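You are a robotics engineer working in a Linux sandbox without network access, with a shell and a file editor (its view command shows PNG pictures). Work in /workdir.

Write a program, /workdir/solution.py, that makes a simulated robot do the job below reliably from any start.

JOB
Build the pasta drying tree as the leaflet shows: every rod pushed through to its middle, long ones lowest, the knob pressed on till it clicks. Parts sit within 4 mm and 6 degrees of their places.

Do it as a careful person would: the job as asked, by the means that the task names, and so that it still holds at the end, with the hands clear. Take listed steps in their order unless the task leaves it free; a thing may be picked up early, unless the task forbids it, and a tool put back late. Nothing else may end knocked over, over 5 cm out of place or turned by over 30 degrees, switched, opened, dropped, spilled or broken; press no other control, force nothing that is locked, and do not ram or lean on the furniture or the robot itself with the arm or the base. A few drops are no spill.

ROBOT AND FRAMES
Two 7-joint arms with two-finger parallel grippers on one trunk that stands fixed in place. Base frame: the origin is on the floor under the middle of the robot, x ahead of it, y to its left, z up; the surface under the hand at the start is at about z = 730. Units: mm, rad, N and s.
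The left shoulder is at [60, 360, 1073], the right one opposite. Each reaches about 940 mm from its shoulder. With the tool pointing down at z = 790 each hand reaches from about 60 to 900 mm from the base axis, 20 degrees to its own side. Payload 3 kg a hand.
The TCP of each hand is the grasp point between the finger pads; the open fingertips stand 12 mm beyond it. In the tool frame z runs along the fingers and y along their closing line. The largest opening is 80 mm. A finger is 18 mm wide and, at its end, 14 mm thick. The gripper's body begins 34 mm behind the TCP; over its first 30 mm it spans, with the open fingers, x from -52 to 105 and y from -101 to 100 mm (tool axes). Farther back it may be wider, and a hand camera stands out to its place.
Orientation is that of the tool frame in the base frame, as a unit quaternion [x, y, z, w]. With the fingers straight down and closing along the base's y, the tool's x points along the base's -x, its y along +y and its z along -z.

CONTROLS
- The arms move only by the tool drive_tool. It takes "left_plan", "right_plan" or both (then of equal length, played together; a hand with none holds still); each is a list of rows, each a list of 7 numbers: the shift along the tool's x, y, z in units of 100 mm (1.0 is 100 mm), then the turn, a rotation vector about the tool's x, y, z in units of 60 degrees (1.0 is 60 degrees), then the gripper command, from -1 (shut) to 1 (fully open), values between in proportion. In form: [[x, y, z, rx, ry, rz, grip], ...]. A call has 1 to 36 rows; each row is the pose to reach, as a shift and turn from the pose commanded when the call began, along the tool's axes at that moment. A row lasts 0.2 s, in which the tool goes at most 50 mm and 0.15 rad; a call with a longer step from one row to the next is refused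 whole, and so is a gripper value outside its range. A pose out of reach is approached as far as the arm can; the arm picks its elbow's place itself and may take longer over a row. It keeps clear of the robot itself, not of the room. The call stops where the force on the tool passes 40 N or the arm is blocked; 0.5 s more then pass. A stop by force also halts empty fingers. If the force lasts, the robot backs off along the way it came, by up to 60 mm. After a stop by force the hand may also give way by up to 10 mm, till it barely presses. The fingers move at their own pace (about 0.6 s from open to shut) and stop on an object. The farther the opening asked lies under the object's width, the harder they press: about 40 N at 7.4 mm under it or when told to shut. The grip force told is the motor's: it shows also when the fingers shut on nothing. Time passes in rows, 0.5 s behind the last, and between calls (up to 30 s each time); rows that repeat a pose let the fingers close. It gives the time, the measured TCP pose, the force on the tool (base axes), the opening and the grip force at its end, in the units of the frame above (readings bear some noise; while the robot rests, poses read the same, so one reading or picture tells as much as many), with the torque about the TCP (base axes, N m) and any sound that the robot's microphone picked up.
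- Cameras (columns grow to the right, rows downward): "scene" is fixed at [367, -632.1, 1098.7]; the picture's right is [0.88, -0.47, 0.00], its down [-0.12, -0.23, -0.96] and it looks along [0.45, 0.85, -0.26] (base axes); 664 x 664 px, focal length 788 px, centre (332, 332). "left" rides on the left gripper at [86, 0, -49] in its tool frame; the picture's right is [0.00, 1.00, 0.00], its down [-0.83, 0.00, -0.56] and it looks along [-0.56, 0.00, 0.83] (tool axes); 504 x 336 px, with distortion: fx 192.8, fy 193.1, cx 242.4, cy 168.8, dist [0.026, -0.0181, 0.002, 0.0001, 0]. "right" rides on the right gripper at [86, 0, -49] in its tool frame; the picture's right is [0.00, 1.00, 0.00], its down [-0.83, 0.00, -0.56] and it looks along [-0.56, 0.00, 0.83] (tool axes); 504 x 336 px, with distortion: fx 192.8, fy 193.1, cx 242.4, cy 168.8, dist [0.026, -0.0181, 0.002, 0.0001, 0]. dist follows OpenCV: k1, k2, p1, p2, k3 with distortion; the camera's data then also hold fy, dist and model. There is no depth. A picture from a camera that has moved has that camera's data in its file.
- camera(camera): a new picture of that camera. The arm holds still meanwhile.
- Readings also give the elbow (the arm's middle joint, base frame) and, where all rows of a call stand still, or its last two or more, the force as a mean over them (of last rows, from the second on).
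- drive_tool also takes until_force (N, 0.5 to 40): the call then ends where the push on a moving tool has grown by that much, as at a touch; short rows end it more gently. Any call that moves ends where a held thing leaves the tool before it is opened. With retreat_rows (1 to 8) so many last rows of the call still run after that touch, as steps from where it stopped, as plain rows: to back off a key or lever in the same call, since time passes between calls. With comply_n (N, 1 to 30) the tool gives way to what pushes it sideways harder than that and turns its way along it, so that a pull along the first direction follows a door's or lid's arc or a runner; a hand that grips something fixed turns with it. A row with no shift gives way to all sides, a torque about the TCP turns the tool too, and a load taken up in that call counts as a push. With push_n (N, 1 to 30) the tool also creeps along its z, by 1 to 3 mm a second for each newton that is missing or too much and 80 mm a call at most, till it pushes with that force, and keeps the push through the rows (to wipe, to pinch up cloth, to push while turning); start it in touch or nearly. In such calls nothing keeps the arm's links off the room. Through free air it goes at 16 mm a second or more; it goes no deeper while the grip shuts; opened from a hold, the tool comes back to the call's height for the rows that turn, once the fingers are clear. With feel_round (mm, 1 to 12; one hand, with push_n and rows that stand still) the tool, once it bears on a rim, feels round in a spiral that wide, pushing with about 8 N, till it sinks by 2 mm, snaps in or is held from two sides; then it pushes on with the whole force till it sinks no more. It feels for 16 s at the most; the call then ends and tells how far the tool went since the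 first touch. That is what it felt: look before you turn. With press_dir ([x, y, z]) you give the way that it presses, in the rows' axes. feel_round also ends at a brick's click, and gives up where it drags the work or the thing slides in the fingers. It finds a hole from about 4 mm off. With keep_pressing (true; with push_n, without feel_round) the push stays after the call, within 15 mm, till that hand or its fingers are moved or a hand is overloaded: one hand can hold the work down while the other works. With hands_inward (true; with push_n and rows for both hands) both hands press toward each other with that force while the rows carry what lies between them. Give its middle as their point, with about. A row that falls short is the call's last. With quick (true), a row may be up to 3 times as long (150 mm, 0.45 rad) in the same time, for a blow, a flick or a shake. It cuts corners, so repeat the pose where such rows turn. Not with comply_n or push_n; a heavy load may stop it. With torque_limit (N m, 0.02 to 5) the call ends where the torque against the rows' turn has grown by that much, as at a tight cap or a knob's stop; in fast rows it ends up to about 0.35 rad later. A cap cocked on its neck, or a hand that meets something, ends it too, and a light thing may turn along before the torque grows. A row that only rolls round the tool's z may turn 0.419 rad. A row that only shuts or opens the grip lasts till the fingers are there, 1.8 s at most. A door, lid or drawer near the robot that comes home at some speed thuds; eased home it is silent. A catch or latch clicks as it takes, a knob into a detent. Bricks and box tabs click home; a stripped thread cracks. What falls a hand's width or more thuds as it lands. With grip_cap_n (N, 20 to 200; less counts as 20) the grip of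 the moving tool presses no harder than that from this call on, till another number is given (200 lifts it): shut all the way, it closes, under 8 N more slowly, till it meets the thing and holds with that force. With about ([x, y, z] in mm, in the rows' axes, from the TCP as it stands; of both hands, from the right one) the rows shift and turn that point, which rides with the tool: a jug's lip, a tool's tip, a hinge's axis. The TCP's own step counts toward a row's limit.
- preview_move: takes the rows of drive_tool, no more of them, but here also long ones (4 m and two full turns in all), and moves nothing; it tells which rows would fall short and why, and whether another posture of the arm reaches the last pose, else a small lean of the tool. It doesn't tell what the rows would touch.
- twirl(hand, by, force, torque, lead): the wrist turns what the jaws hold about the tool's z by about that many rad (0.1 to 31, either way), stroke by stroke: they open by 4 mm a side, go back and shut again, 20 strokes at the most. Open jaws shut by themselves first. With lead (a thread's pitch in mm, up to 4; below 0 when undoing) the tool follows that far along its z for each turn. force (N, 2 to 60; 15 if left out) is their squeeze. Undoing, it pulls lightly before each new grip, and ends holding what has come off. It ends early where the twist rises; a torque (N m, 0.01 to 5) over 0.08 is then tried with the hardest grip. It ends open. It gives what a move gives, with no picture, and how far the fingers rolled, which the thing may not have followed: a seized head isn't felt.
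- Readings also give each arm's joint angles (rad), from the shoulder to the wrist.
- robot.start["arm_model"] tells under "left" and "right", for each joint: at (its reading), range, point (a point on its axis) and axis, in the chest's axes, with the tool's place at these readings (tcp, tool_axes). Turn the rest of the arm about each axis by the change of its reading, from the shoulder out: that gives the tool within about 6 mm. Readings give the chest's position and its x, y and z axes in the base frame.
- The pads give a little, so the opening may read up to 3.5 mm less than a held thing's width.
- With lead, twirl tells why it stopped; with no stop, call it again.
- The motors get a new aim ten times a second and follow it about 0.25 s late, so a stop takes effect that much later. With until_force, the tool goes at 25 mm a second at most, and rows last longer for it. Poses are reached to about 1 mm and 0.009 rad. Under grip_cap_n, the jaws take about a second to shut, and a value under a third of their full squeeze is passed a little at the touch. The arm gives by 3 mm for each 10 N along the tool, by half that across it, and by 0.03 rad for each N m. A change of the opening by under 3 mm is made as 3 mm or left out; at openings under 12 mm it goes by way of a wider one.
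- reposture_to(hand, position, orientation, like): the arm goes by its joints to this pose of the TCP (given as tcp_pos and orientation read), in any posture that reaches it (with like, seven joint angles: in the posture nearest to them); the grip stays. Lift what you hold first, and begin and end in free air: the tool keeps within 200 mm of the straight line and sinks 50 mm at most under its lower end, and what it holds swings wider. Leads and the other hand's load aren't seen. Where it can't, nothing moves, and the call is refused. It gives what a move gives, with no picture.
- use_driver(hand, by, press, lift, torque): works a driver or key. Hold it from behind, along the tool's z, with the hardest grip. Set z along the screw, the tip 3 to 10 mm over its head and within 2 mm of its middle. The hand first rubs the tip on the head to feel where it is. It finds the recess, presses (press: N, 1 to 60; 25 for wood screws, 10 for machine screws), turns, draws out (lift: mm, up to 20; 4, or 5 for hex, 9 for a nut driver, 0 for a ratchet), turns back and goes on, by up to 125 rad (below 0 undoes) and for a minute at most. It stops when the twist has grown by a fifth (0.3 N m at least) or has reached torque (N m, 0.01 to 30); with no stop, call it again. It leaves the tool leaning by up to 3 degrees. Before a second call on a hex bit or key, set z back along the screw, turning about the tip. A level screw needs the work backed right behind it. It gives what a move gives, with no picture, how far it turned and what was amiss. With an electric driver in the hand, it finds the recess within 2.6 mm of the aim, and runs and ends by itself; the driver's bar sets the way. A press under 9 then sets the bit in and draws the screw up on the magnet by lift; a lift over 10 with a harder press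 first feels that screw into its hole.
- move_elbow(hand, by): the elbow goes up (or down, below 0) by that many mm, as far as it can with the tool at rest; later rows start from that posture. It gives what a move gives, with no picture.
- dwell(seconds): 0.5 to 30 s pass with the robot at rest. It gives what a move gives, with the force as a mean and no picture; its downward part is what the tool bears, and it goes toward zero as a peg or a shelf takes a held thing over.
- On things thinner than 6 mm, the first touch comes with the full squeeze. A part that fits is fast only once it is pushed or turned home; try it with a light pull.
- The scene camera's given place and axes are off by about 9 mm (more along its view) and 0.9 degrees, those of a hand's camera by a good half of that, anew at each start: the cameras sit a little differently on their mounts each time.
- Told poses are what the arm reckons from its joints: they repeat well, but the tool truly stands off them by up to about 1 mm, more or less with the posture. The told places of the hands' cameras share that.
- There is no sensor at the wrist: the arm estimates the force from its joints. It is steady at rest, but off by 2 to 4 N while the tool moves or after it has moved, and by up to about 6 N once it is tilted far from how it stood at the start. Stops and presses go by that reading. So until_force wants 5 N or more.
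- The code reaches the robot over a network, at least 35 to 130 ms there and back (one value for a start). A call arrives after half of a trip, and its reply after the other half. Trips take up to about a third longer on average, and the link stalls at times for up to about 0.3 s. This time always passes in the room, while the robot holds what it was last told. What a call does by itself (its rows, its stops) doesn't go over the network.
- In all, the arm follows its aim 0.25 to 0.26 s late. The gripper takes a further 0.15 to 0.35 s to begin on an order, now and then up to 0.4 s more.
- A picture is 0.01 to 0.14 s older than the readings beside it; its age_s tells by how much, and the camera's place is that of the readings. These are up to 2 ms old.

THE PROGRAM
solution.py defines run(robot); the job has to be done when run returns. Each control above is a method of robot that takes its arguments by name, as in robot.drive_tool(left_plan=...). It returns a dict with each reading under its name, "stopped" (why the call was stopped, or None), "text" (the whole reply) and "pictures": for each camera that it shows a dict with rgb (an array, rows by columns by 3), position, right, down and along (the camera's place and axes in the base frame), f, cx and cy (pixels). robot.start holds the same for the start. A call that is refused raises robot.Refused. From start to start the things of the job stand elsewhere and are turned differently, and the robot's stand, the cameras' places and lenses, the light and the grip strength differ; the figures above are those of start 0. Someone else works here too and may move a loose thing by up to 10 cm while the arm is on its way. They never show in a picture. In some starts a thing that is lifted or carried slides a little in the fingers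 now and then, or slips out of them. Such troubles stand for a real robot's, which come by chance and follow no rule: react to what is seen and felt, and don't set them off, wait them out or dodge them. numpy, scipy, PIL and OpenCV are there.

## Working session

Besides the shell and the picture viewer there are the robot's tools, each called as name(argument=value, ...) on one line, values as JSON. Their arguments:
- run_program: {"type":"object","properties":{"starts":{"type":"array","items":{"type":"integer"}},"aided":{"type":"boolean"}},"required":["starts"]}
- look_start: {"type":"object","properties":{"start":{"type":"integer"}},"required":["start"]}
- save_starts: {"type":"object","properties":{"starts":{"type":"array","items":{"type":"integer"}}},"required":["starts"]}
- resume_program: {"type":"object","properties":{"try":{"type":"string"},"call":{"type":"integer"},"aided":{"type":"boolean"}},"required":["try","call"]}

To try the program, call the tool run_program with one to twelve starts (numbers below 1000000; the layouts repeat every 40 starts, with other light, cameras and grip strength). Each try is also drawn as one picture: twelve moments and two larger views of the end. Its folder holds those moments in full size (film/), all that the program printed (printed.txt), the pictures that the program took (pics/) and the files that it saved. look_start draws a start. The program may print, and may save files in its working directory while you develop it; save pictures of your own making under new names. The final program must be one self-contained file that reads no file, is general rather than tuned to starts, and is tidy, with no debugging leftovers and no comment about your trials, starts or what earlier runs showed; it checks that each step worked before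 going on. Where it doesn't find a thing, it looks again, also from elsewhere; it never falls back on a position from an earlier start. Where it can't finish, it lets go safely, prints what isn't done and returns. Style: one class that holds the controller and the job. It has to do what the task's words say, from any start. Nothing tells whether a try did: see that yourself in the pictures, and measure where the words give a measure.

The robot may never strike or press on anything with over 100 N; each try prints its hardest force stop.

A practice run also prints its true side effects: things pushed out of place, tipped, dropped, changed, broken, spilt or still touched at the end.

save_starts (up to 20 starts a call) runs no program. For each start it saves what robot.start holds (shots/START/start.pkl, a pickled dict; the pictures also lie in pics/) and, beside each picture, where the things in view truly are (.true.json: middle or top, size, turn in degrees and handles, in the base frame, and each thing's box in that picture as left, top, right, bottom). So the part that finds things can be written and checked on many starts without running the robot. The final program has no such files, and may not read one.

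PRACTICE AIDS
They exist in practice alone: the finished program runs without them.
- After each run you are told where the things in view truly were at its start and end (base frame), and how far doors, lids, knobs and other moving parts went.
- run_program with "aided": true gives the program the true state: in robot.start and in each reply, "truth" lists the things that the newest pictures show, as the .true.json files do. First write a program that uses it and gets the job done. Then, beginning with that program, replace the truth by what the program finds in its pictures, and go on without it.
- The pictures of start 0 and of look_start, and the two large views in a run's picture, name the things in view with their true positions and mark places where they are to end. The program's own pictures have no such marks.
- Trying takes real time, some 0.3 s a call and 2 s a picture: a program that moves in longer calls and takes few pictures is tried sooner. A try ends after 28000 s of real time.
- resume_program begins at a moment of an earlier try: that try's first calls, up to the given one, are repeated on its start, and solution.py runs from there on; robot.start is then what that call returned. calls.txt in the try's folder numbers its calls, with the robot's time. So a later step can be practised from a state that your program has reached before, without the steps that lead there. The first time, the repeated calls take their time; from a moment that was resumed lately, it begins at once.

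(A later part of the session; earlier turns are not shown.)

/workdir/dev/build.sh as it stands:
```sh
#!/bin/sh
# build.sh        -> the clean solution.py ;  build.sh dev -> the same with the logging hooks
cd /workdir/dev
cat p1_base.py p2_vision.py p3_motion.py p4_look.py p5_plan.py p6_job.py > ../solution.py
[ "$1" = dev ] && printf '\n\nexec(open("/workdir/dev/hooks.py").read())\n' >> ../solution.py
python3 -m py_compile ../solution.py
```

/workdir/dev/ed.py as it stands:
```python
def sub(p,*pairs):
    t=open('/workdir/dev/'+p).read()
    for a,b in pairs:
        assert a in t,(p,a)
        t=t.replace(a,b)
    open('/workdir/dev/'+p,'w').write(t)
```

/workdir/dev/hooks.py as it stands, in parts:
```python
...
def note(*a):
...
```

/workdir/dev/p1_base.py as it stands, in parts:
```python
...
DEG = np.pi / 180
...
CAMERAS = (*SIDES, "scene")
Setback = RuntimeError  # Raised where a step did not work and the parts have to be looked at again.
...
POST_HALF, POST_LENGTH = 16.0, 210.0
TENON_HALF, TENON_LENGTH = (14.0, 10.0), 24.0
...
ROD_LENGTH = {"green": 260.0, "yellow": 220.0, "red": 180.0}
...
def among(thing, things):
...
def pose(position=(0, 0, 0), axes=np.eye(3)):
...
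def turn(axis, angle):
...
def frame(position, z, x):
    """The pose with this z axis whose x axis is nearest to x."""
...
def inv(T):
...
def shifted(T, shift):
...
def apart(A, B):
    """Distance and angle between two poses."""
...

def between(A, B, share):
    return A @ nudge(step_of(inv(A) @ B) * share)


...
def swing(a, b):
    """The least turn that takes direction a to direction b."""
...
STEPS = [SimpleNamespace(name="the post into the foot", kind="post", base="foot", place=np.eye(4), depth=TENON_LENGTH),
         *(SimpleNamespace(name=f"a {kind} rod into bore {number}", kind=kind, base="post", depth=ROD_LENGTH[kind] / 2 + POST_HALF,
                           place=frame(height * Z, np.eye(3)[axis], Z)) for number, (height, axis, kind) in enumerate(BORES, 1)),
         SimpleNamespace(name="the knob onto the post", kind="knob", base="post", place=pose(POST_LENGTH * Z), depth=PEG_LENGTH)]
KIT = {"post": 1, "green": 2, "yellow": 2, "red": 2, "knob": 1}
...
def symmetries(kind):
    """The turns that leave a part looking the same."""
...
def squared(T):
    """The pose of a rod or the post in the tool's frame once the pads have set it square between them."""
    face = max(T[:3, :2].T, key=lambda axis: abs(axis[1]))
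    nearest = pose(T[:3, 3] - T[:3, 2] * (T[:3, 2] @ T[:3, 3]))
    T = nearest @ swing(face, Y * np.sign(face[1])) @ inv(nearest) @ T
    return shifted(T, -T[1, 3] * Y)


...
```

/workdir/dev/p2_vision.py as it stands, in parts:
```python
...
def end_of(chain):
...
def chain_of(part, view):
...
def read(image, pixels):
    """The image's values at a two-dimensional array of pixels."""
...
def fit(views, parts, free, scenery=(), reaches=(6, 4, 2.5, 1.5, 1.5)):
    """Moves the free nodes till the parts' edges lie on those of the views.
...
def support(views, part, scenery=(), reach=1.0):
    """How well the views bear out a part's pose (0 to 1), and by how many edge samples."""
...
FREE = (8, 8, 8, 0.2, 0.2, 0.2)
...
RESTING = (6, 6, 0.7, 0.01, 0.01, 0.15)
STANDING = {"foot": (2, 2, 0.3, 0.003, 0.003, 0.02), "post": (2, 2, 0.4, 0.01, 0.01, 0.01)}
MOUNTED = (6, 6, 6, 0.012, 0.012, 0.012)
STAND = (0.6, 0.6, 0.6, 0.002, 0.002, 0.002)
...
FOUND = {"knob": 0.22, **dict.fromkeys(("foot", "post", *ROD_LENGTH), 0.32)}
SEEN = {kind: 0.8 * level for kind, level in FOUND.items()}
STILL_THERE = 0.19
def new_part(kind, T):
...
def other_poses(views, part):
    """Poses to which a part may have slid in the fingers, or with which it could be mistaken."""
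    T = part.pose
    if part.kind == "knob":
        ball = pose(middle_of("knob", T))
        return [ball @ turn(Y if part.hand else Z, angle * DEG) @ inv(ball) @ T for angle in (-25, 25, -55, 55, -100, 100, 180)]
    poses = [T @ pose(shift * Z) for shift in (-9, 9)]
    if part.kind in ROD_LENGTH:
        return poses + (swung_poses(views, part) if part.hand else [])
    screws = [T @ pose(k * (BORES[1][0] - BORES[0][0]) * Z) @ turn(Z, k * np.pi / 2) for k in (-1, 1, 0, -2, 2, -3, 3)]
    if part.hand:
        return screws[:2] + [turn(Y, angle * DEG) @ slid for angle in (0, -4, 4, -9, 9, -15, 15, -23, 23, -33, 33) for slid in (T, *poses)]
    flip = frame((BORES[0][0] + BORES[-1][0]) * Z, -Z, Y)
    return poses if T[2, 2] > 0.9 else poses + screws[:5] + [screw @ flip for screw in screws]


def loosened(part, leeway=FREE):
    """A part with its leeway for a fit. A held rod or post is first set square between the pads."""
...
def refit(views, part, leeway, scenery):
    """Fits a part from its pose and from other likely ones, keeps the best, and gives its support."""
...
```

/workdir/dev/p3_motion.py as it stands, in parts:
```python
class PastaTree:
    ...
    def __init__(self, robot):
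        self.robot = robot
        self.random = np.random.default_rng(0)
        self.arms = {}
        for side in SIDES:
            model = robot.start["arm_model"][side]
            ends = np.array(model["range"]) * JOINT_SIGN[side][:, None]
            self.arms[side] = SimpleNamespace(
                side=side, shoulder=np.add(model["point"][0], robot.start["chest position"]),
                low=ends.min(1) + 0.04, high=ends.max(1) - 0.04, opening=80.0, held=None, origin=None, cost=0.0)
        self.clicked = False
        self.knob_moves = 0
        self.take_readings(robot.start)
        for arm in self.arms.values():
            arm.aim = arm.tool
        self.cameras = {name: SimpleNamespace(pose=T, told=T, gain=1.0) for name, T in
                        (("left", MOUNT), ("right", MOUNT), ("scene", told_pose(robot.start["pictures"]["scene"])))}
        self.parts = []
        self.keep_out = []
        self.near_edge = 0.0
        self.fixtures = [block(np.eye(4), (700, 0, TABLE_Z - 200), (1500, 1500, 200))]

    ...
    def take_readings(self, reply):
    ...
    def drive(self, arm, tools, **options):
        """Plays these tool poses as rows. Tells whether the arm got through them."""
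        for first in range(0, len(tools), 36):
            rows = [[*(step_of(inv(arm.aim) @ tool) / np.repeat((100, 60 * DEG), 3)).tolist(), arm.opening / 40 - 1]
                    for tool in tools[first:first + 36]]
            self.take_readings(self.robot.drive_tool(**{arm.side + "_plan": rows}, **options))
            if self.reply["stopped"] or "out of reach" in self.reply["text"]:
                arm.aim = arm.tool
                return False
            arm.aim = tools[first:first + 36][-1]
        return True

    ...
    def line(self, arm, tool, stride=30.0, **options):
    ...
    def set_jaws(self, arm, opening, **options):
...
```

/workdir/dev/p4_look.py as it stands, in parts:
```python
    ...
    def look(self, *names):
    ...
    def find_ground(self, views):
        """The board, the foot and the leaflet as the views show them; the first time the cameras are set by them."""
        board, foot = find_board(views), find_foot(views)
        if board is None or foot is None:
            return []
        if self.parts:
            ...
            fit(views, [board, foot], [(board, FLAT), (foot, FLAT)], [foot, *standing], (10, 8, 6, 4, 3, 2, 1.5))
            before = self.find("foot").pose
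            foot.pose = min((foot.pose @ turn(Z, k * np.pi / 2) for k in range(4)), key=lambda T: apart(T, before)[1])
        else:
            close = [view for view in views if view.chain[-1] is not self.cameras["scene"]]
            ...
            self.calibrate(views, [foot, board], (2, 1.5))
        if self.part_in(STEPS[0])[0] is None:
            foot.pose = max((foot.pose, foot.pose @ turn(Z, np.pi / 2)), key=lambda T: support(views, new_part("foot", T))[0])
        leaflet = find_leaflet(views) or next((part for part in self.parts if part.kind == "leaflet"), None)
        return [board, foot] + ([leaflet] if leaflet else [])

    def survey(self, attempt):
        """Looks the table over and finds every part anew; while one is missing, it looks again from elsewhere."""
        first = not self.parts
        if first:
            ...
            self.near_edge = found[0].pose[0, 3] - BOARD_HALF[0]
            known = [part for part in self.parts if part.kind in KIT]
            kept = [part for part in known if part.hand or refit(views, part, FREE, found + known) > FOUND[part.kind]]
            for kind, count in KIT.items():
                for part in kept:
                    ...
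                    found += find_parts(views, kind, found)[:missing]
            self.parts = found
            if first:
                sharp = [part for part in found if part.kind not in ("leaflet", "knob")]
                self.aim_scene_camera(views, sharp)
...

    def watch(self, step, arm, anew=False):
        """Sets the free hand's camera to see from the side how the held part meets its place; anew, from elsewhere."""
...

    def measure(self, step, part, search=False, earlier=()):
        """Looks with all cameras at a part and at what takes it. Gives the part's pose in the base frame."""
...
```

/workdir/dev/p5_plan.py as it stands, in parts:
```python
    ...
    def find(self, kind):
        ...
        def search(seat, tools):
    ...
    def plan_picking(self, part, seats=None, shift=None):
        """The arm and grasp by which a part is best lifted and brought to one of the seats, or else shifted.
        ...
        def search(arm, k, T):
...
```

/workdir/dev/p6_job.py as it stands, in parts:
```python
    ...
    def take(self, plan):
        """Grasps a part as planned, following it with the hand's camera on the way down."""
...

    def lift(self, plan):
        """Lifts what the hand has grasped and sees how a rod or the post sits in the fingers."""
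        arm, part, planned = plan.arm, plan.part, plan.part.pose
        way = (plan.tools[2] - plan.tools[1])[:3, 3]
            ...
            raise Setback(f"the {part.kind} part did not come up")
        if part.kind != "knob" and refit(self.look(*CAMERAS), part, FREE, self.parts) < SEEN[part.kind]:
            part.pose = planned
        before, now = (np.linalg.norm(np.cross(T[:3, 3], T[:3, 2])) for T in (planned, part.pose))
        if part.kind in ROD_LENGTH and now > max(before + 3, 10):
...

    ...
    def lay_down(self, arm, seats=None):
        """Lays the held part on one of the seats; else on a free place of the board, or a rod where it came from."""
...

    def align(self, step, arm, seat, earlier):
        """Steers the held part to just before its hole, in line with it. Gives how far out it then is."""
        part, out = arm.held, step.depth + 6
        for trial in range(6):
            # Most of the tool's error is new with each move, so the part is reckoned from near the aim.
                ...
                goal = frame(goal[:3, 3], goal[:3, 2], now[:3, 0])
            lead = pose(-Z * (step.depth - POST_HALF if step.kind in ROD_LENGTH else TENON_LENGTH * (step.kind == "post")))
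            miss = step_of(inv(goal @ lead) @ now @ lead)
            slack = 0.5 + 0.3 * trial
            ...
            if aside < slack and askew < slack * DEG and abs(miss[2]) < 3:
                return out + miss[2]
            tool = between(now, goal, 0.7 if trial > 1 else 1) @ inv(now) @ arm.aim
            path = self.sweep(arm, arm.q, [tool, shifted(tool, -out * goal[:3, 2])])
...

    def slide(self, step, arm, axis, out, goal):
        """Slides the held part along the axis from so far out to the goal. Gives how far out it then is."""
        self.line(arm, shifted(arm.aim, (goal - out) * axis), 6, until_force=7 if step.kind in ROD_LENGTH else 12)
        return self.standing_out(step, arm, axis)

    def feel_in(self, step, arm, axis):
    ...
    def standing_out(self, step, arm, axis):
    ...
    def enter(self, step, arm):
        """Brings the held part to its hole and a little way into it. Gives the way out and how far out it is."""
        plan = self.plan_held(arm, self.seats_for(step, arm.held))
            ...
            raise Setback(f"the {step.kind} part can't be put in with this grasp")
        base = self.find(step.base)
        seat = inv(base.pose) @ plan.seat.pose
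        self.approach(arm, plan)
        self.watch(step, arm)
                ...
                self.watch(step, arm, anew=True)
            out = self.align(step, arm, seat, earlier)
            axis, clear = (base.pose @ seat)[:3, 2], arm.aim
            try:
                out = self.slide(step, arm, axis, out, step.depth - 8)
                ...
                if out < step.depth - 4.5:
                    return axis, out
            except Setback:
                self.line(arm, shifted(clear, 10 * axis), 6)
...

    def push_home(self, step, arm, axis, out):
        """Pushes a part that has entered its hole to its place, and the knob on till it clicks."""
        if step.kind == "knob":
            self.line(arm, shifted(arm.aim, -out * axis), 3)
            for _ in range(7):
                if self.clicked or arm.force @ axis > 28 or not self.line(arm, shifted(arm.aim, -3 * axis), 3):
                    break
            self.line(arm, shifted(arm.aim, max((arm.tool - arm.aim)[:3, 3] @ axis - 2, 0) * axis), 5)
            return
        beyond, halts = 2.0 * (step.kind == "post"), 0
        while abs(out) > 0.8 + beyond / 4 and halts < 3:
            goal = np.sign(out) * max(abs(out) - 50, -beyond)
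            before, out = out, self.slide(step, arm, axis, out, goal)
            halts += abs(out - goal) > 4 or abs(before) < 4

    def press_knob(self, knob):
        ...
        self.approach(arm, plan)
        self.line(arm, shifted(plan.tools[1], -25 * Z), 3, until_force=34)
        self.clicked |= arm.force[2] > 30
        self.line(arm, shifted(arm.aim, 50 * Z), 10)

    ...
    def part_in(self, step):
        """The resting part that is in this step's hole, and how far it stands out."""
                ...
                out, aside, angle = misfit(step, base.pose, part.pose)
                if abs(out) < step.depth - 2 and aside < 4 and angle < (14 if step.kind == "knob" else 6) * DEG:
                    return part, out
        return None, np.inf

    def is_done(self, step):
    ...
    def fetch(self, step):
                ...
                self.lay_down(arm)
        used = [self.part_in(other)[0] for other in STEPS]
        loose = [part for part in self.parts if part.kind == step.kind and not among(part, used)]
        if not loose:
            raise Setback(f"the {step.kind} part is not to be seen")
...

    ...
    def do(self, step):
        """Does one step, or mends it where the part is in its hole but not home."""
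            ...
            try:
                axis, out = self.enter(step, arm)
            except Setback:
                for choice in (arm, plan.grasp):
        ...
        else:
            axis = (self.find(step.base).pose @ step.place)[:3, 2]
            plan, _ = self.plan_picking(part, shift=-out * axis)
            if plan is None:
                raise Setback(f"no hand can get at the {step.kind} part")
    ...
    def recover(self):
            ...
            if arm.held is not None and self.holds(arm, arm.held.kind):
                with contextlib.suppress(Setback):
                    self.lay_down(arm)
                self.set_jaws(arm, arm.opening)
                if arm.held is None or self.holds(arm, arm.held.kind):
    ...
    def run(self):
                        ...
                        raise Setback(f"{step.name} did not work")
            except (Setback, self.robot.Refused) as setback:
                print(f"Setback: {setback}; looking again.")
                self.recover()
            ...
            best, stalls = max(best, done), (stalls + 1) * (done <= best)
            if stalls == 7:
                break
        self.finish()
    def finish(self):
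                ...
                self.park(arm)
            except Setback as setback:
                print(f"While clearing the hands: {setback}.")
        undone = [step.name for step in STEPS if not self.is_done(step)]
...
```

```bash
cd /workdir; ls runs/040_start267/; cat runs/040_start267/printed.txt | tail -20; grep -rl -i "side effect" runs/040_start267 | head; cat > dev/t40.py <<'E'
import re,glob,numpy as np
L=[]
for f in sorted(glob.glob('/workdir/runs/03[469]_*/log.txt')):
    for l in open(f):
        m=re.search(r'meas#(\d+).* s (.*) base',l)
        if m:
            v=[tuple(map(float,x.split('/'))) for x in m.group(2).split()]; v=v[len(v)//2:]
            L.append((sum(s*(n+10) for s,n in v)/(sum(n for s,n in v)+10),f[14:27],m.group(1)))
L.sort(); print(len(L)); print([(round(a,2),b,c) for a,b,c in L[:25]]); print(np.percentile([a for a,_,_ in L],[1,5,25,50]))
E
python3 dev/t40.py
```

```text
calls.txt
dump2.pkl
film
film.png
log.txt
pics
printed.txt
solution.py
Setback: a green rod into bore 2 did not work; looking again.
Setback: a green rod into bore 2 did not work; looking again.
Setback: a green rod into bore 2 did not work; looking again.
Setback: the post or the part for it is not where it should be; looking again.
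Setback: the foot or the part for it is not where it should be; looking again.
Setback: the foot or the part for it is not where it should be; looking again.
Setback: the post part did not come up; looking again.
Setback: the post into the foot did not work; looking again.
Not done: the post into the foot; a green rod into bore 1; a green rod into bore 2; a yellow rod into bore 3; a yellow rod into bore 4; a red rod into bore 5; a red rod into bore 6; the knob onto the post
1021
[(0.31, '036_start228/', '81'), (0.32, '036_start228/', '80'), (0.32, '036_start221/', '14'), (0.32, '036_start228/', '82'), (0.32, '036_start228/', '83'), (0.33, '036_start228/', '79'), (0.35, '036_start228/', '78'), (0.35, '039_start236/', '14'), (0.36, '036_start204/', '14'), (0.36, '036_start228/', '77'), (0.36, '036_start204/', '22'), (0.37, '036_start203/', '38'), (0.37, '036_start220/', '82'), (0.37, '036_start203/', '39'), (0.37, '036_start221/', '13'), (0.37, '039_start239/', '35'), (0.37, '039_start239/', '72'), (0.38, '039_start243/', '18'), (0.38, '036_start204/', '19'), (0.38, '036_start222/', '15'), (0.38, '036_start220/', '84'), (0.38, '036_start204/', '21'), (0.38, '039_start233/', '15'), (0.38, '036_start221/', '12'), (0.38, '039_start236/', '12')]
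[0.36136398 0.40379791 0.48427419 0.51908163]
```

```bash
cd /workdir/dev; mkdir -p bak && cp p*.py bak/ && cat > e1.py <<'E'
from ed import sub
sub('p2_vision.py',
('''STANDING = {"foot"''','''SEATED = (1.5, 1.5, 1.5, 0.02, 0.02, 0.02)
STANDING = {"foot"'''),
('''        return screws[:2] + [turn(Y, angle * DEG) @ slid for angle in (0, -4, 4, -9, 9, -15, 15, -23, 23, -33, 33) for slid in (T, *poses)]
''','''        swings = [turn(Y, angle * DEG) for angle in (0, -4, 4, -9, 9, -15, 15, -23, 23, -33, 33)]
        sunk = [T @ pose(-shift * Z) for shift in range(18, 55, 9)]
        return screws[:2] + sunk + [swung @ slid for swung in swings for slid in (T, *poses)]
'''))
sub('p4_look.py',
('''        if self.part_in(STEPS[0])[0] is None:
            foot.pose = max((foot.pose, foot.pose @ turn(Z, np.pi / 2)), key=lambda T: support(views, new_part("foot", T))[0])
''',''),
('''    def survey(self, attempt):
''','''    def turn_socket(self, views):
        """The foot looks the same from all sides; its socket, or the post in it, tells which way it lies."""
        foot, results = self.find("foot"), []
        for foot.pose in (foot.pose, foot.pose @ turn(Z, np.pi / 2)):
            results.append((self.part_in(STEPS[0])[0] is not None, support(views, foot, self.parts)[0], foot.pose))
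        foot.pose = max(results, key=lambda result: result[:2])[2]

    def survey(self, attempt):
'''),
('''            known = [part for part in self.parts if part.kind in KIT]
            kept = [part for part in known if part.hand or refit(views, part, FREE, found + known) > FOUND[part.kind]]
''','''            known, seated = [part for part in self.parts if part.kind in KIT], self.seated()
            for part in seated:
                part.pose = found[1].pose @ inv(self.find("foot").pose) @ part.pose
            kept = [part for part in known if part.hand
                    or refit(views, part, SEATED if among(part, seated) else FREE, found + known) > FOUND[part.kind]]
'''),
('''            self.parts = found
''','''            self.parts = found
            self.turn_socket(views)
'''))
s=open('p4_look.py').read()
s=s[:s.index('    def measure(self')]+'''    def settle(self, views, bases, shifts):
        """Finds the foot, and the post in it, where one of these shifts has taken them."""
        starts, results = [base.pose for base in bases], []
        scenery = [part for part in self.parts if part.hand or among(part, bases)]
        for shift in shifts:
            for base, start in zip(bases, starts):
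                base.pose = shifted(start, shift)
            fit(views, bases, [(base, STANDING[base.kind]) for base in bases], scenery)
            results.append((sum(support(views, base, scenery)[0] for base in bases), [base.pose for base in bases]))
        for base, T in zip(bases, max(results, key=lambda result: result[0])[1]):
            base.pose = T

    def measure(self, step, part, search=False, earlier=()):
        """Looks with all cameras at a part and at what takes it. Gives the part's pose in the base frame."""
        views = [*self.look(*CAMERAS), *earlier]
        foot, base, before = self.find("foot"), self.find(step.base), part.pose
        bases = [foot] if base is foot else [foot, base]
        riders = [(rod, inv(base.pose) @ rod.pose) for rod in self.seated() if rod.kind in ROD_LENGTH and rod is not part]
        base.pose = pose(base.pose[:3, 3], nearest(foot.pose @ symmetries("post"), base.pose)[:3, :3])
        if step.kind in ROD_LENGTH and support(views, base, self.parts, 2)[0] < UNMOVED:
            self.settle(views, bases, np.outer(range(-50, 51, 10), (base.pose @ step.place)[:3, 2]))
        free = [(node, STANDING[node.kind]) for node in bases]
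        free += [(stand, STAND) for view in [views[0], *earlier] for stand in view.stands.values()]
        for thorough in (search, True):
            if thorough:
                part.pose = before
                refit(views, part, FREE, self.parts)
            fit(views, [part, *bases], [loosened(part), *free], self.parts)
            for rod, place in riders:
                rod.pose = base.pose @ place
            if support(views, part, self.parts)[0] > SEEN[part.kind] and support(views, base, self.parts)[0] > STILL_THERE:
                return end_of(chain_of(part, views[0]))
        raise Setback(f"the {step.base} or the part for it is not where it should be")
'''
open('p4_look.py','w').write(s)
sub('p1_base.py',
('''def between(A, B, share):''','''def nearest(poses, T):
    """The one of these poses that is turned least against T."""
    return min(poses, key=lambda other: apart(other, T)[1])


def between(A, B, share):'''),
('''    nearest = pose(T[:3, 3] - T[:3, 2] * (T[:3, 2] @ T[:3, 3]))
    T = nearest @ swing(face, Y * np.sign(face[1])) @ inv(nearest) @ T
''','''    pivot = pose(T[:3, 3] - T[:3, 2] * (T[:3, 2] @ T[:3, 3]))
    T = pivot @ swing(face, Y * np.sign(face[1])) @ inv(pivot) @ T
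'''))
sub('p4_look.py',
('''            before = self.find("foot").pose
            foot.pose = min((foot.pose @ turn(Z, k * np.pi / 2) for k in range(4)), key=lambda T: apart(T, before)[1])
''','''            foot.pose = nearest([foot.pose @ turn(Z, k * np.pi / 2) for k in range(4)], self.find("foot").pose)
'''))
E
PYTHONPATH=. python3 e1.py; grep -n "nearest" p*.py
```

```text
p1_base.py:75:    """The pose with this z axis whose x axis is nearest to x."""
p1_base.py:108:def nearest(poses, T):
p4_look.py:66:            foot.pose = nearest([foot.pose @ turn(Z, k * np.pi / 2) for k in range(4)], self.find("foot").pose)
p4_look.py:170:        base.pose = pose(base.pose[:3, 3], nearest(foot.pose @ symmetries("post"), base.pose)[:3, :3])
```

```bash
cd /workdir/dev; cat > e2.py <<'E'
from ed import sub
sub('p4_look.py',
('''        if step.kind in ROD_LENGTH and support(views, base, self.parts, 2)[0] < UNMOVED:
            self.settle(views, bases, np.outer(range(-50, 51, 10), (base.pose @ step.place)[:3, 2]))
''',''),
('''            for rod, place in riders:
''','''            if step.kind in ROD_LENGTH and support(views, base, self.parts)[0] < FOUND["post"]:
                self.settle(views, bases, np.outer(range(-50, 51, 10), (base.pose @ step.place)[:3, 2]))
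            for rod, place in riders:
'''))
sub('p6_job.py',
('''    def align(self, step, arm, seat, earlier):
        """Steers the held part to just before its hole, in line with it. Gives how far out it then is."""
        part, out = arm.held, step.depth + 6
''','''    def align(self, step, arm, seat, out, earlier=()):
        """Steers the held part into line with its hole, about so far out. Gives the way out and how far out it is."""
        part = arm.held
        lead = pose(-Z * (min(out, step.depth - POST_HALF) if step.kind in ROD_LENGTH else TENON_LENGTH * (step.kind == "post")))
'''),
('''            lead = pose(-Z * (step.depth - POST_HALF if step.kind in ROD_LENGTH else TENON_LENGTH * (step.kind == "post")))
''',''),
('''                return out + miss[2]
''','''                return goal[:3, 2], out + miss[2]
'''),
('''        """Brings the held part to its hole and a little way into it. Gives the way out and how far out it is."""''',
 '''        """Brings the held part to its hole and a little way into it. Gives its seat, the way out and how far out it is."""'''),
('''        base = self.find(step.base)
        seat = inv(base.pose) @ plan.seat.pose
''','''        seat = inv(self.find(step.base).pose) @ plan.seat.pose
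'''),
('''            out = self.align(step, arm, seat, earlier)
            axis, clear = (base.pose @ seat)[:3, 2], arm.aim
''','''            axis, out = self.align(step, arm, seat, step.depth + 6, earlier)
            clear = arm.aim
'''),
('''                    return axis, out
''','''                    return seat, axis, out
'''),
('''    def push_home(self, step, arm, axis, out):
        """Pushes a part that has entered its hole to its place, and the knob on till it clicks."""
        if step.kind == "knob":
            self.line(arm, shifted(arm.aim, -out * axis), 3)
            for _ in range(7):
                if self.clicked or arm.force @ axis > 28 or not self.line(arm, shifted(arm.aim, -3 * axis), 3):
                    break
            self.line(arm, shifted(arm.aim, max((arm.tool - arm.aim)[:3, 3] @ axis - 2, 0) * axis), 5)
            return
        beyond, halts = 2.0 * (step.kind == "post"), 0
        while abs(out) > 0.8 + beyond / 4 and halts < 3:
            goal = np.sign(out) * max(abs(out) - 50, -beyond)
            before, out = out, self.slide(step, arm, axis, out, goal)
            halts += abs(out - goal) > 4 or abs(before) < 4
''','''    def push_home(self, step, arm, seat, axis, out):
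        """Pushes a part that has entered its hole to its place, and the knob on till it clicks."""
        if step.kind == "knob":
            self.line(arm, shifted(arm.aim, -out * axis), 3)
            for _ in range(7):
                if self.clicked or arm.force @ axis > 28 or not self.line(arm, shifted(arm.aim, -3 * axis), 3):
                    break
            self.line(arm, shifted(arm.aim, max((arm.tool - arm.aim)[:3, 3] @ axis - 2, 0) * axis), 5)
            return
        beyond, halts = 2.0 * (step.kind == "post"), 0
        while abs(out) > 0.8 + beyond / 4 and halts < 3:
            goal = np.sign(out) * max(abs(out) - 50, -beyond)
            before, out = out, self.slide(step, arm, axis, out, goal)
            halts += abs(out - goal) > 4 or abs(before) < 4
            if abs(out - goal) > 4:  # A part that is askew jams and shoves the foot along.
                axis, out = self.align(step, arm, seat, out)
'''),
('''        self.line(arm, shifted(plan.tools[1], -25 * Z), 3, until_force=34)
        self.clicked |= arm.force[2] > 30
''','''        stopped = not self.line(arm, shifted(plan.tools[1], -25 * Z), 3, until_force=34)
        self.clicked |= stopped and apart(arm.tool, plan.tools[1])[0] < 8 or arm.force[2] > 30
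'''),
('''                if abs(out) < step.depth - 2 and aside < 4 and angle < (14 if step.kind == "knob" else 6) * DEG:
                    return part, out
        return None, np.inf
''','''                if abs(out) < step.depth - 2 and aside < 8 and angle < 14 * DEG:
                    return part, out
        return None, np.inf

    def seated(self):
        return [part for part, _ in map(self.part_in, STEPS) if part is not None]
'''),
('''        used = [self.part_in(other)[0] for other in STEPS]
        loose = [part for part in self.parts if part.kind == step.kind and not among(part, used)]
''','''        loose = [part for part in self.parts if part.kind == step.kind and not among(part, self.seated())]
'''),
('''                axis, out = self.enter(step, arm)
''','''                seat, axis, out = self.enter(step, arm)
'''),
('''            axis = (self.find(step.base).pose @ step.place)[:3, 2]
            plan, _ = self.plan_picking(part, shift=-out * axis)
''','''            seat, axis = step.place, (self.find(step.base).pose @ step.place)[:3, 2]
            plan, _ = self.plan_picking(part, shift=-out * axis)
'''))
E
PYTHONPATH=. python3 e2.py; grep -n "def do" -A36 p6_job.py
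```

```text
231:    def do(self, step):
232-        """Does one step, or mends it where the part is in its hole but not home."""
233-        part, out = self.part_in(step)
234-        if part is None:
235-            self.clicked &= step.kind != "knob"
236-            plan = self.fetch(step)
237-            arm = plan.arm
238-            try:
239-                seat, axis, out = self.enter(step, arm)
240-            except Setback:
241-                for choice in (arm, plan.grasp):
242-                    choice.cost += 1.5 * self.holds(arm, step.kind)
243-                raise
244-            arm.cost = self.other(arm).cost = 0.0
245-        elif step.kind == "knob":
246-            return self.press_knob(part)
247-        else:
248-            seat, axis = step.place, (self.find(step.base).pose @ step.place)[:3, 2]
249-            plan, _ = self.plan_picking(part, shift=-out * axis)
250-            if plan is None:
251-                raise Setback(f"no hand can get at the {step.kind} part")
252-            arm = plan.arm
253-            self.take(plan)
254-        held = arm.held
255-        try:
256-            if part is not None:
257-                self.watch(step, arm)
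258-            self.push_home(step, arm, axis, out)
259-        finally:
260-            self.let_go(arm)
261-        self.measure(step, held)
262-
263-    def recover(self):
264-        """After a setback: an empty hand opens and draws back, and a loaded one lays its part down."""
265-        for arm in sorted(self.arms.values(), key=lambda arm: arm.held is not None):
266-            self.set_jaws(arm, arm.opening)
267-            if arm.held is not None and self.holds(arm, arm.held.kind):
```

```bash
cd /workdir/dev; cat > e3.py <<'E'
from ed import sub
sub('p6_job.py',
('''            seat, axis = step.place, (self.find(step.base).pose @ step.place)[:3, 2]
            plan, _ = self.plan_picking(part, shift=-out * axis)
            if plan is None:
                raise Setback(f"no hand can get at the {step.kind} part")
            arm = plan.arm
            self.take(plan)
''','''            base = self.find(step.base).pose
            plan, _ = self.plan_picking(part, shift=-out * (base @ step.place)[:3, 2])
            if plan is None:
                raise Setback(f"no hand can get at the {step.kind} part")
            arm, seat = plan.arm, nearest(step.place @ symmetries(step.kind), inv(base) @ plan.turned)
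            self.take(plan)
'''),
('''                self.watch(step, arm)
            self.push_home(step, arm, axis, out)
''','''                self.watch(step, arm)
                axis, out = self.align(step, arm, seat, out * seat[:3, 2] @ step.place[:3, 2])
            self.push_home(step, arm, seat, axis, out)
'''),
('''    def lift(self, plan):
        """Lifts what the hand has grasped and sees how a rod or the post sits in the fingers."""
''','''    def see_held(self, part):
        """Sees how a rod or the post sits in the fingers."""
        before = part.pose
        if part.kind != "knob" and refit(self.look(*CAMERAS), part, FREE, self.parts) < SEEN[part.kind]:
            part.pose = before

    def lift(self, plan):
        """Lifts what the hand has grasped; a rod that then hangs at the fingertips is put back."""
'''),
('''        if part.kind != "knob" and refit(self.look(*CAMERAS), part, FREE, self.parts) < SEEN[part.kind]:
            part.pose = planned
''','''        self.see_held(part)
'''),
('''                with contextlib.suppress(Setback):
                    self.lay_down(arm)
''','''                if arm.held.kind == "post":  # It may have slid into its socket.
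                    self.line(arm, shifted(arm.aim, (TENON_LENGTH + 10) * Z), 10)
                self.see_held(arm.held)
                with contextlib.suppress(Setback):
                    self.lay_down(arm)
'''),
('''        self.line(arm, shifted(arm.aim, (goal - out) * axis), 6, until_force=7 if step.kind in ROD_LENGTH else 12)
        return self.standing_out(step, arm, axis)
''','''        before = self.find("foot").pose
        self.line(arm, shifted(arm.aim, (goal - out) * axis), 6, until_force=7 if step.kind in ROD_LENGTH else 12)
        out = self.standing_out(step, arm, axis)
        self.shoved += (self.find("foot").pose - before)[:2, 3]
        return out
'''),
('''            except (Setback, self.robot.Refused) as setback:
''','''            except Setback as setback:
'''),
('''            if stalls == 7:
''','''            if stalls == 7 or np.linalg.norm(self.shoved) > 45:
'''))
sub('p3_motion.py',
('''        self.knob_moves = 0
''','''        self.knob_moves = 0
        self.shoved = np.zeros(2)
'''),
('''            self.take_readings(self.robot.drive_tool(**{arm.side + "_plan": rows}, **options))
''','''            try:
                self.take_readings(self.robot.drive_tool(**{arm.side + "_plan": rows}, **options))
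            except self.robot.Refused:
                return False
'''))
E
PYTHONPATH=. python3 e3.py; cd ..; grep -H -B1 -E "SETBACK" runs/02[6-9]_*/log.txt runs/03*/log.txt | grep -v "^--" | sed 's/^runs\///; s/\/log.txt//' | cut -c1-190 | grep -E "left the|leaves|slipped|did not come up|stopped on its way|slid|route" | head -70
```

```text
026_start40: 794.2 SETBACK the right arm stopped on its way: stopped (right hand): the held thing left the tool; the commanded pose is now the measured one ['do', 'enter', 'approach', 'trave
028_start57- 554.2  route 14s None
028_start67: 317.0 SETBACK the left arm stopped on its way: stopped (right hand): the held thing left the tool; the commanded pose is now the measured one ['do', 'enter', 'approach', 'park',
029_start122- 355.0  route 0s [[794, -98, 802], [658, 86, 820], [632, 48, 871], [635, 134, 919]]
029_start122: 356.6 SETBACK the right arm stopped on its way: stopped (right hand): the held thing left the tool; the commanded pose is now the measured one ['do', 'enter', 'approach', 'trav
029_start155-  74.8  route 1s [[831, 479, 814], [832, 549, 933], [755, 225, 824]]
029_start155:  85.1 SETBACK the left arm stopped on its way: stopped (left hand): the held thing left the tool; the commanded pose is now the measured one ['do', 'enter', 'approach', 'travel
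029_start155- 213.1  route 1s [[755, 71, 816], [695, -53, 861], [687, -14, 890], [753, 51, 854]]
029_start155- 315.2  route 1s [[754, 71, 815], [630, -59, 873], [752, 51, 852]]
033_start128- 109.5  route 0s [[710, -23, 798], [709, -66, 836], [710, -42, 852]]
033_start128: 113.3 SETBACK the right arm stopped on its way: stopped (right hand): the held thing left the tool; the commanded pose is now the measured one ['do', 'enter', 'approach', 'trav
036_start221- 411.8  route 0s [[624, 201, 815], [607, 225, 898], [675, 119, 1082], [713, 92, 1052], [740, 79, 1022]]
036_start228- 197.8  drive right False stopped in row 5 (right hand): the held thing left the tool; the commanded pose is now the [] F [-1.5 -1.  -0.8] left 0.5 w 0.0 []
036_start228: 197.8 SETBACK the green part did not come up ['do', 'fetch', 'lift']
036_start228- 264.8  route 0s [[793, -190, 813], [706, -1, 812], [636, 12, 812], [639, 94, 875]]
036_start228: 267.4 SETBACK the right arm stopped on its way: stopped (right hand): the held thing left the tool; the commanded pose is now the measured one ['do', 'enter', 'approach', 'trav
039_start234- 127.7  route 0s [[704, -88, 813], [709, 12, 852]]
039_start234: 130.2 SETBACK the right arm stopped on its way: stopped (right hand): the held thing left the tool; the commanded pose is now the measured one ['do', 'enter', 'approach', 'trav
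```

```bash
cd /workdir/dev; cat > extra.py <<'E'
import os
def _faults(s,plan):
    """plan: {step index: fault}; each fires once"""
    plan=dict(plan); cur=[None]; do,push,through=s.do,s.push_home,s.pass_through
    def do2(st): cur[0]=next(k for k,x in enumerate(STEPS) if x is st); return do(st)
    def push2(step,arm,seat,axis,out):
        f=plan.get(cur[0])
        if f and f[0]=='stop':
            plan.pop(cur[0]); note('FAULT',f)
            if f[1] is not None: s.line(arm,shifted(arm.aim,(f[1]-out)*axis),6,until_force=12)
            return
        if f and f[0]=='tilt':
            plan.pop(cur[0]); note('FAULT',f); out=s.slide(step,arm,axis,out,out-40)
            P=pose((s.find(step.base).pose@step.place)[:3,3]); s.line(arm,P@turn(np.cross(Z,axis),f[1]*DEG)@inv(P)@arm.aim,6)
        if f and f[0]=='shove':
            plan.pop(cur[0]); note('FAULT',f); out=s.slide(step,arm,axis,out,out-40)
            P=pose((s.find(step.base).pose@step.place)[:3,3]); s.line(arm,P@turn(np.cross(Z,axis),f[1]*DEG)@inv(P)@arm.aim,6); s.line(arm,shifted(arm.aim,-25*axis),4)
            out=s.standing_out(step,arm,axis)
        return push(step,arm,seat,axis,out)
    def through2(arm,way):
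        f=plan.get(cur[0])
        if f and f[0] in('drop','sink') and arm.held is not None:
            plan.pop(cur[0]); W=np.r_[[arm.q],way]; x=f[1]*(len(W)-1); k=min(int(x),len(W)-2); q=W[k]+(W[k+1]-W[k])*(x-k)
            through(arm,np.r_[W[1:k+1],[q]]); note('FAULT',f,(arm.aim@arm.held.pose)[:3,3]); s.set_jaws(arm,arm.width+14); s.set_jaws(arm,0)
            if f[0]=='sink': return
            raise Setback('dropped')
        return through(arm,way)
    s.do,s.push_home,s.pass_through=do2,push2,through2
_faults(s,{0:{3:('stop',35),4:('stop',-14),7:('stop',None)},1:{0:('sink',1),1:('tilt',3),4:('tilt',-3),7:('stop',None)},2:{2:('shove',4),5:('stop',None),6:('stop',6)},
 3:{0:('stop',10),1:('stop',None),6:('stop',-8),7:('stop',5)},4:{0:('sink',1),3:('shove',-4),5:('stop',40)},
 5:{0:('drop',1)},6:{7:('drop',.6)},7:{0:('stop',None),2:('stop',100),7:('stop',3)},8:{5:('drop',1)},9:{1:('drop',1),4:('drop',.7)}}[int(os.getcwd().split('start')[1])%10])
E
cp extra.py extra_faults.py; ./build.sh dev
```

```text
(no output)
```

run_program(starts=[260,271,272,273,274,265,267], aided=true)

```text
start 260: the program ran to its end; ended at 1491 s after 910 calls; force stops 0; side effects: pt knob on the floor; picture: runs/041_start260/film.png
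truly, at the start (base frame, mm): marble foot middle [726.0, -30.0, 757.0], turned -93.0 degrees; drying tree post middle [773.0, 232.0, 758.0], turned -97.0 degrees; long drying rod middle [713.0, -305.0, 759.0], turned -3.0 degrees; long drying rod middle [718.0, -185.0, 759.0], turned -3.0 degrees; medium drying rod middle [709.0, -385.0, 759.0], turned -3.0 degrees; medium drying rod middle [715.0, -265.0, 759.0], turned -3.0 degrees; short drying rod middle [717.0, -225.0, 759.0], turned -3.0 degrees; short drying rod middle [711.0, -345.0, 759.0], turned -3.0 degrees; top knob middle [631.0, 235.0, 757.0], turned 89.0 degrees; black work board middle [725.0, -40.0, 746.0], turned -93.0 degrees
truly, at the end (base frame, mm): marble foot middle [726.0, -30.0, 757.0], turned -93.0 degrees; drying tree post middle [726.0, -30.0, 871.0], turned 87.0 degrees; long drying rod middle [726.0, -30.0, 873.0], turned -2.0 degrees; long drying rod middle [726.0, -31.0, 851.0], turned 87.0 degrees; medium drying rod middle [726.0, -31.0, 895.0], turned 87.0 degrees; medium drying rod middle [726.0, -30.0, 917.0], turned -3.0 degrees; short drying rod middle [726.0, -30.0, 961.0], turned -2.0 degrees; short drying rod middle [725.0, -30.0, 939.0], turned 87.0 degrees; top knob middle [362.0, 279.0, 15.0], turned -28.0 degrees
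Setback: the red part did not come up; looking again.
Setback: the left arm stopped on its way: stopped (left hand): the held thing left the tool; the commanded pose is now the measured one; looking again.
Setback: the knob part is not to be seen; looking again.
Setback: the knob part is not to be seen; looking again.
Setback: the knob part is not to be seen; looking again.
Setback: the knob part is not to be seen; looking again.
Setback: the knob part is not to be seen; looking again.
Setback: the knob part is not to be seen; looking again.
Setback: the knob part is not to be seen; looking again.
Not done: the knob onto the post

start 271: the program ran to its end; ended at 814 s after 609 calls; force stops 0; side effects: none; picture: runs/041_start271/film.png
truly, at the start (base frame, mm): marble foot middle [743.0, 68.0, 757.0], turned -93.0 degrees; drying tree post middle [852.0, 96.0, 758.0], turned 7.0 degrees; long drying rod middle [727.0, -206.0, 759.0], turned -3.0 degrees; long drying rod middle [734.0, -87.0, 759.0], turned -3.0 degrees; medium drying rod middle [722.0, -286.0, 759.0], turned -3.0 degrees; medium drying rod middle [729.0, -166.0, 759.0], turned -3.0 degrees; short drying rod middle [732.0, -127.0, 759.0], turned -3.0 degrees; short drying rod middle [725.0, -246.0, 759.0], turned -3.0 degrees; top knob middle [677.0, 357.0, 757.0], turned 60.0 degrees; black work board middle [742.0, 58.0, 746.0], turned -93.0 degrees
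truly, at the end (base frame, mm): marble foot middle [743.0, 70.0, 757.0], turned -93.0 degrees; drying tree post middle [743.0, 70.0, 871.0], turned 87.0 degrees; long drying rod middle [743.0, 69.0, 873.0], turned -3.0 degrees; long drying rod middle [743.0, 71.0, 851.0], turned 87.0 degrees; medium drying rod middle [743.0, 70.0, 895.0], turned 87.0 degrees; medium drying rod middle [743.0, 70.0, 917.0], turned -3.0 degrees; short drying rod middle [743.0, 69.0, 961.0], turned -3.0 degrees; short drying rod middle [743.0, 69.0, 939.0], turned 87.0 degrees; top knob middle [743.0, 70.0, 1003.0], turned 100.0 degrees
Setback: the post part has been moved; looking again.
Setback: the foot or the part for it is not where it should be; looking again.
Setback: the right arm stopped on its way: stopped (right hand): the held thing left the tool; the commanded pose is now the measured one; looking again.
The drying tree is built.

start 272: the program ran to its end; ended at 378 s after 350 calls; force stops 0; side effects: none; picture: runs/041_start272/film.png
truly, at the start (base frame, mm): marble foot middle [749.0, 59.0, 757.0], turned -91.0 degrees; drying tree post middle [807.0, 323.0, 758.0], turned -139.0 degrees; long drying rod middle [746.0, -216.0, 759.0], turned -1.0 degrees; long drying rod middle [747.0, -96.0, 759.0], turned -1.0 degrees; medium drying rod middle [745.0, -296.0, 759.0], turned -1.0 degrees; medium drying rod middle [746.0, -176.0, 759.0], turned -1.0 degrees; short drying rod middle [747.0, -136.0, 759.0], turned -1.0 degrees; short drying rod middle [746.0, -256.0, 759.0], turned -1.0 degrees; top knob middle [674.0, 215.0, 757.0], turned -79.0 degrees; black work board middle [749.0, 49.0, 746.0], turned -91.0 degrees
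truly, at the end (base frame, mm): marble foot middle [818.0, 59.0, 757.0], turned -89.0 degrees; drying tree post middle [818.0, 59.0, 871.0], turned 91.0 degrees; long drying rod middle [818.0, 58.0, 873.0], turned 0.0 degrees; long drying rod middle [818.0, 59.0, 851.0], turned 89.0 degrees; medium drying rod middle [818.0, 60.0, 895.0], turned 88.0 degrees; medium drying rod middle [819.0, 59.0, 917.0], turned 1.0 degrees; short drying rod middle [747.0, -136.0, 759.0], turned -1.0 degrees; short drying rod middle [885.0, -34.0, 770.0], turned 97.0 degrees; top knob middle [641.0, 263.0, 757.0], turned 107.0 degrees
Setback: the post or the part for it is not where it should be; looking again.
Not done: a red rod into bore 5; a red rod into bore 6; the knob onto the post

start 273: the program ran to its end; ended at 661 s after 579 calls; force stops 0; side effects: none; picture: runs/041_start273/film.png
truly, at the start (base frame, mm): marble foot middle [729.0, 104.0, 757.0], turned -86.0 degrees; drying tree post middle [834.0, 223.0, 758.0], turned -158.0 degrees; long drying rod middle [749.0, -170.0, 759.0], turned 4.0 degrees; long drying rod middle [740.0, -50.0, 759.0], turned 4.0 degrees; medium drying rod middle [755.0, -250.0, 759.0], turned 4.0 degrees; medium drying rod middle [746.0, -130.0, 759.0], turned 4.0 degrees; short drying rod middle [743.0, -90.0, 759.0], turned 4.0 degrees; short drying rod middle [752.0, -210.0, 759.0], turned 4.0 degrees; top knob middle [630.0, 267.0, 757.0], turned 6.0 degrees; black work board middle [730.0, 94.0, 746.0], turned -86.0 degrees
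truly, at the end (base frame, mm): marble foot middle [729.0, 104.0, 757.0], turned -86.0 degrees; drying tree post middle [729.0, 104.0, 871.0], turned 94.0 degrees; long drying rod middle [729.0, 103.0, 851.0], turned 95.0 degrees; long drying rod middle [729.0, 105.0, 873.0], turned 4.0 degrees; medium drying rod middle [729.0, 104.0, 895.0], turned 94.0 degrees; medium drying rod middle [729.0, 104.0, 917.0], turned 4.0 degrees; short drying rod middle [729.0, 104.0, 961.0], turned 4.0 degrees; short drying rod middle [730.0, 104.0, 939.0], turned 95.0 degrees; top knob middle [729.0, 104.0, 1003.0], turned 113.0 degrees
Setback: the post or the part for it is not where it should be; looking again.
Setback: the green part has been moved; looking again.
The drying tree is built.

start 274: the program ran to its end; ended at 544 s after 490 calls; force stops 0; side effects: none; picture: runs/041_start274/film.png
truly, at the start (base frame, mm): marble foot middle [721.0, 185.0, 757.0], turned -93.0 degrees; drying tree post middle [782.0, 507.0, 758.0], turned -81.0 degrees; long drying rod middle [704.0, -89.0, 759.0], turned -3.0 degrees; long drying rod middle [711.0, 30.0, 759.0], turned -3.0 degrees; medium drying rod middle [699.0, -169.0, 759.0], turned -3.0 degrees; medium drying rod middle [706.0, -50.0, 759.0], turned -3.0 degrees; short drying rod middle [709.0, -10.0, 759.0], turned -3.0 degrees; short drying rod middle [702.0, -129.0, 759.0], turned -3.0 degrees; top knob middle [630.0, 485.0, 757.0], turned -26.0 degrees; black work board middle [720.0, 175.0, 746.0], turned -93.0 degrees
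truly, at the end (base frame, mm): marble foot middle [722.0, 195.0, 757.0], turned -93.0 degrees; drying tree post middle [722.0, 195.0, 871.0], turned 87.0 degrees; long drying rod middle [722.0, 195.0, 873.0], turned -3.0 degrees; long drying rod middle [722.0, 196.0, 851.0], turned 87.0 degrees; medium drying rod middle [722.0, 197.0, 895.0], turned 87.0 degrees; medium drying rod middle [722.0, 196.0, 917.0], turned -3.0 degrees; short drying rod middle [723.0, 195.0, 961.0], turned -3.0 degrees; short drying rod middle [722.0, 196.0, 939.0], turned 87.0 degrees; top knob middle [722.0, 195.0, 1003.0], turned 74.0 degrees
The drying tree is built.

start 265: the program ran to its end; ended at 707 s after 578 calls; force stops 0; side effects: none; picture: runs/041_start265/film.png
truly, at the start (base frame, mm): marble foot middle [746.0, 108.0, 757.0], turned -88.0 degrees; drying tree post middle [811.0, 233.0, 758.0], turned -104.0 degrees; long drying rod middle [754.0, -167.0, 759.0], turned 2.0 degrees; long drying rod middle [750.0, -47.0, 759.0], turned 2.0 degrees; medium drying rod middle [756.0, -247.0, 759.0], turned 2.0 degrees; medium drying rod middle [753.0, -127.0, 759.0], turned 2.0 degrees; short drying rod middle [752.0, -87.0, 759.0], turned 2.0 degrees; short drying rod middle [755.0, -207.0, 759.0], turned 2.0 degrees; top knob middle [674.0, 436.0, 757.0], turned -56.0 degrees; black work board middle [746.0, 98.0, 746.0], turned -88.0 degrees
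truly, at the end (base frame, mm): marble foot middle [746.0, 108.0, 757.0], turned -88.0 degrees; drying tree post middle [746.0, 108.0, 871.0], turned 92.0 degrees; long drying rod middle [746.0, 107.0, 873.0], turned 1.0 degrees; long drying rod middle [746.0, 108.0, 851.0], turned 90.0 degrees; medium drying rod middle [745.0, 108.0, 895.0], turned 91.0 degrees; medium drying rod middle [746.0, 107.0, 917.0], turned 2.0 degrees; short drying rod middle [745.0, 108.0, 939.0], turned 92.0 degrees; short drying rod middle [745.0, 108.0, 961.0], turned 2.0 degrees; top knob middle [746.0, 108.0, 1003.0], turned 108.0 degrees
Setback: dropped; looking again.
Setback: the green part did not come up; looking again.
Setback: the right arm stopped on its way: stopped (right hand): the held thing left the tool; the commanded pose is now the measured one; looking again.
The drying tree is built.

start 267: the program ran to its end; ended at 575 s after 519 calls; force stops 0; side effects: none; picture: runs/041_start267/film.png
truly, at the start (base frame, mm): marble foot middle [722.0, 38.0, 757.0], turned -93.0 degrees; drying tree post middle [778.0, 288.0, 758.0], turned 69.0 degrees; long drying rod middle [707.0, -236.0, 759.0], turned -3.0 degrees; long drying rod middle [713.0, -117.0, 759.0], turned -3.0 degrees; medium drying rod middle [702.0, -316.0, 759.0], turned -3.0 degrees; medium drying rod middle [709.0, -196.0, 759.0], turned -3.0 degrees; short drying rod middle [711.0, -157.0, 759.0], turned -3.0 degrees; short drying rod middle [704.0, -276.0, 759.0], turned -3.0 degrees; top knob middle [695.0, 223.0, 757.0], turned -5.0 degrees; black work board middle [722.0, 28.0, 746.0], turned -93.0 degrees
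truly, at the end (base frame, mm): marble foot middle [722.0, 38.0, 757.0], turned -93.0 degrees; drying tree post middle [722.0, 38.0, 871.0], turned 87.0 degrees; long drying rod middle [722.0, 38.0, 873.0], turned -3.0 degrees; long drying rod middle [722.0, 38.0, 851.0], turned 87.0 degrees; medium drying rod middle [722.0, 38.0, 895.0], turned 87.0 degrees; medium drying rod middle [723.0, 38.0, 917.0], turned -3.0 degrees; short drying rod middle [722.0, 38.0, 961.0], turned -3.0 degrees; short drying rod middle [722.0, 38.0, 939.0], turned 87.0 degrees; top knob middle [722.0, 38.0, 1003.0], turned 96.0 degrees
The drying tree is built.
```

```bash
cd /workdir; grep -n "FAULT" -A14 runs/041_start272/log.txt | grep -v took | cut -c1-200 | head -70
```

```text
56: 223.8 FAULT ('shove', 4)
57- 226.4  meas#36 out=98.3 tip [ 0.2 -0. ] ang=0.11 s 0.40/62 0.54/81 0.39/78 0.50/230 0.50/15 0.56/193 base [749.4  60.2 874. ] F [-2.3 -0.6 -0.8]
58- 229.9  meas#37 out=96.3 tip [ 2.6 -0.5] ang=3.90 s 0.42/70 0.54/80 0.41/66 0.48/232 0.42/16 0.49/194 base [770.9  60.6 874. ] F [-7.9  0.2  3.5]
59- 234.2  meas#38 out=94.3 tip [3.  0.5] ang=4.15 s 0.42/73 0.54/80 0.38/61 0.46/186 0.47/20 0.50/180 base [818.2  59.8 873.9] F [-6.8 -0.3  2.7]
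60- 234.2  refit#39 green held s=0.48 n=218 moved [-0.6 -0.  -1.3] [ 0.  -0.1 -0. ]
61- 234.2  meas#39 out=93.6 tip [ 3.2 -0.6] ang=4.21 s 0.41/73 0.54/80 0.40/60 0.46/185 0.48/17 0.52/179 base [818.4  60.  874. ] F [-6.8 -0.3  2.7]
62- 238.8  meas#40 out=95.1 tip [0.3 0.3] ang=0.29 s 0.35/86 0.53/81 0.36/76 0.47/185 0.49/17 0.50/180 base [818.5  59.7 874. ] F [-0.4 -0.4 -1.4]
63- 241.8  meas#41 out=45.1 tip [ 1.3 -0.2] ang=0.32 s 0.37/81 0.51/74 0.40/73 0.47/185 0.52/15 0.46/118 base [818.7  59.7 874.1] F [-1.2 -1.1 -0.2]
64- 244.5  meas#42 out=0.3 tip [ 1.9 -0.5] ang=0.54 s 0.35/71 0.50/65 0.43/66 0.41/89 0.51/22 0.44/89 base [818.6  60.1 874.1] F [-2.1 -0.7 -0.5]
65- 248.1  meas#43 out=-0.2 tip [-0.1 -1.1] ang=0.22 s 0.41/115 0.54/71 0.45/82 0.47/187 0.20/51 0.53/187 base [818.4  59.9 874.2] F 
66- 248.1 DO a yellow rod into bore 3
67- 248.1 plan yellow right at83 tilt15 cam+1 lean-0 op28 c1.3 0s at [ 664.1 -174.8  762.5]
68- 248.1 plan yellow right at83 tilt15 cam+1 lean-0 op28 c1.0 0s at [ 662.6 -295.3  762.6]
69- 251.6  refit#44 yellow  s=0.39 n=182 moved [0.4 1.1 0.2] [-0.1  0.1 -0. ]
70- 254.1  refit#45 yellow  s=0.38 n=181 moved [0.4 0.1 0.5] [-0.1  0.1 -0. ]
--
114: 360.1 FAULT ('stop', None)
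115- 361.9  drive right True None ['heard: thud'] F [-0.9 -1.6  0.5] left 0.5 w 28.0 []
116- 363.7  refit#72 red  s=0.09 n=243 moved [-1.3 -2.2  1.6] [-1.1  4.9 -0. ]
117- 363.7 SETBACK the post or the part for it is not where it should be ['do2', 'do', 'measure']
118- 378.0 maxrss 250
```

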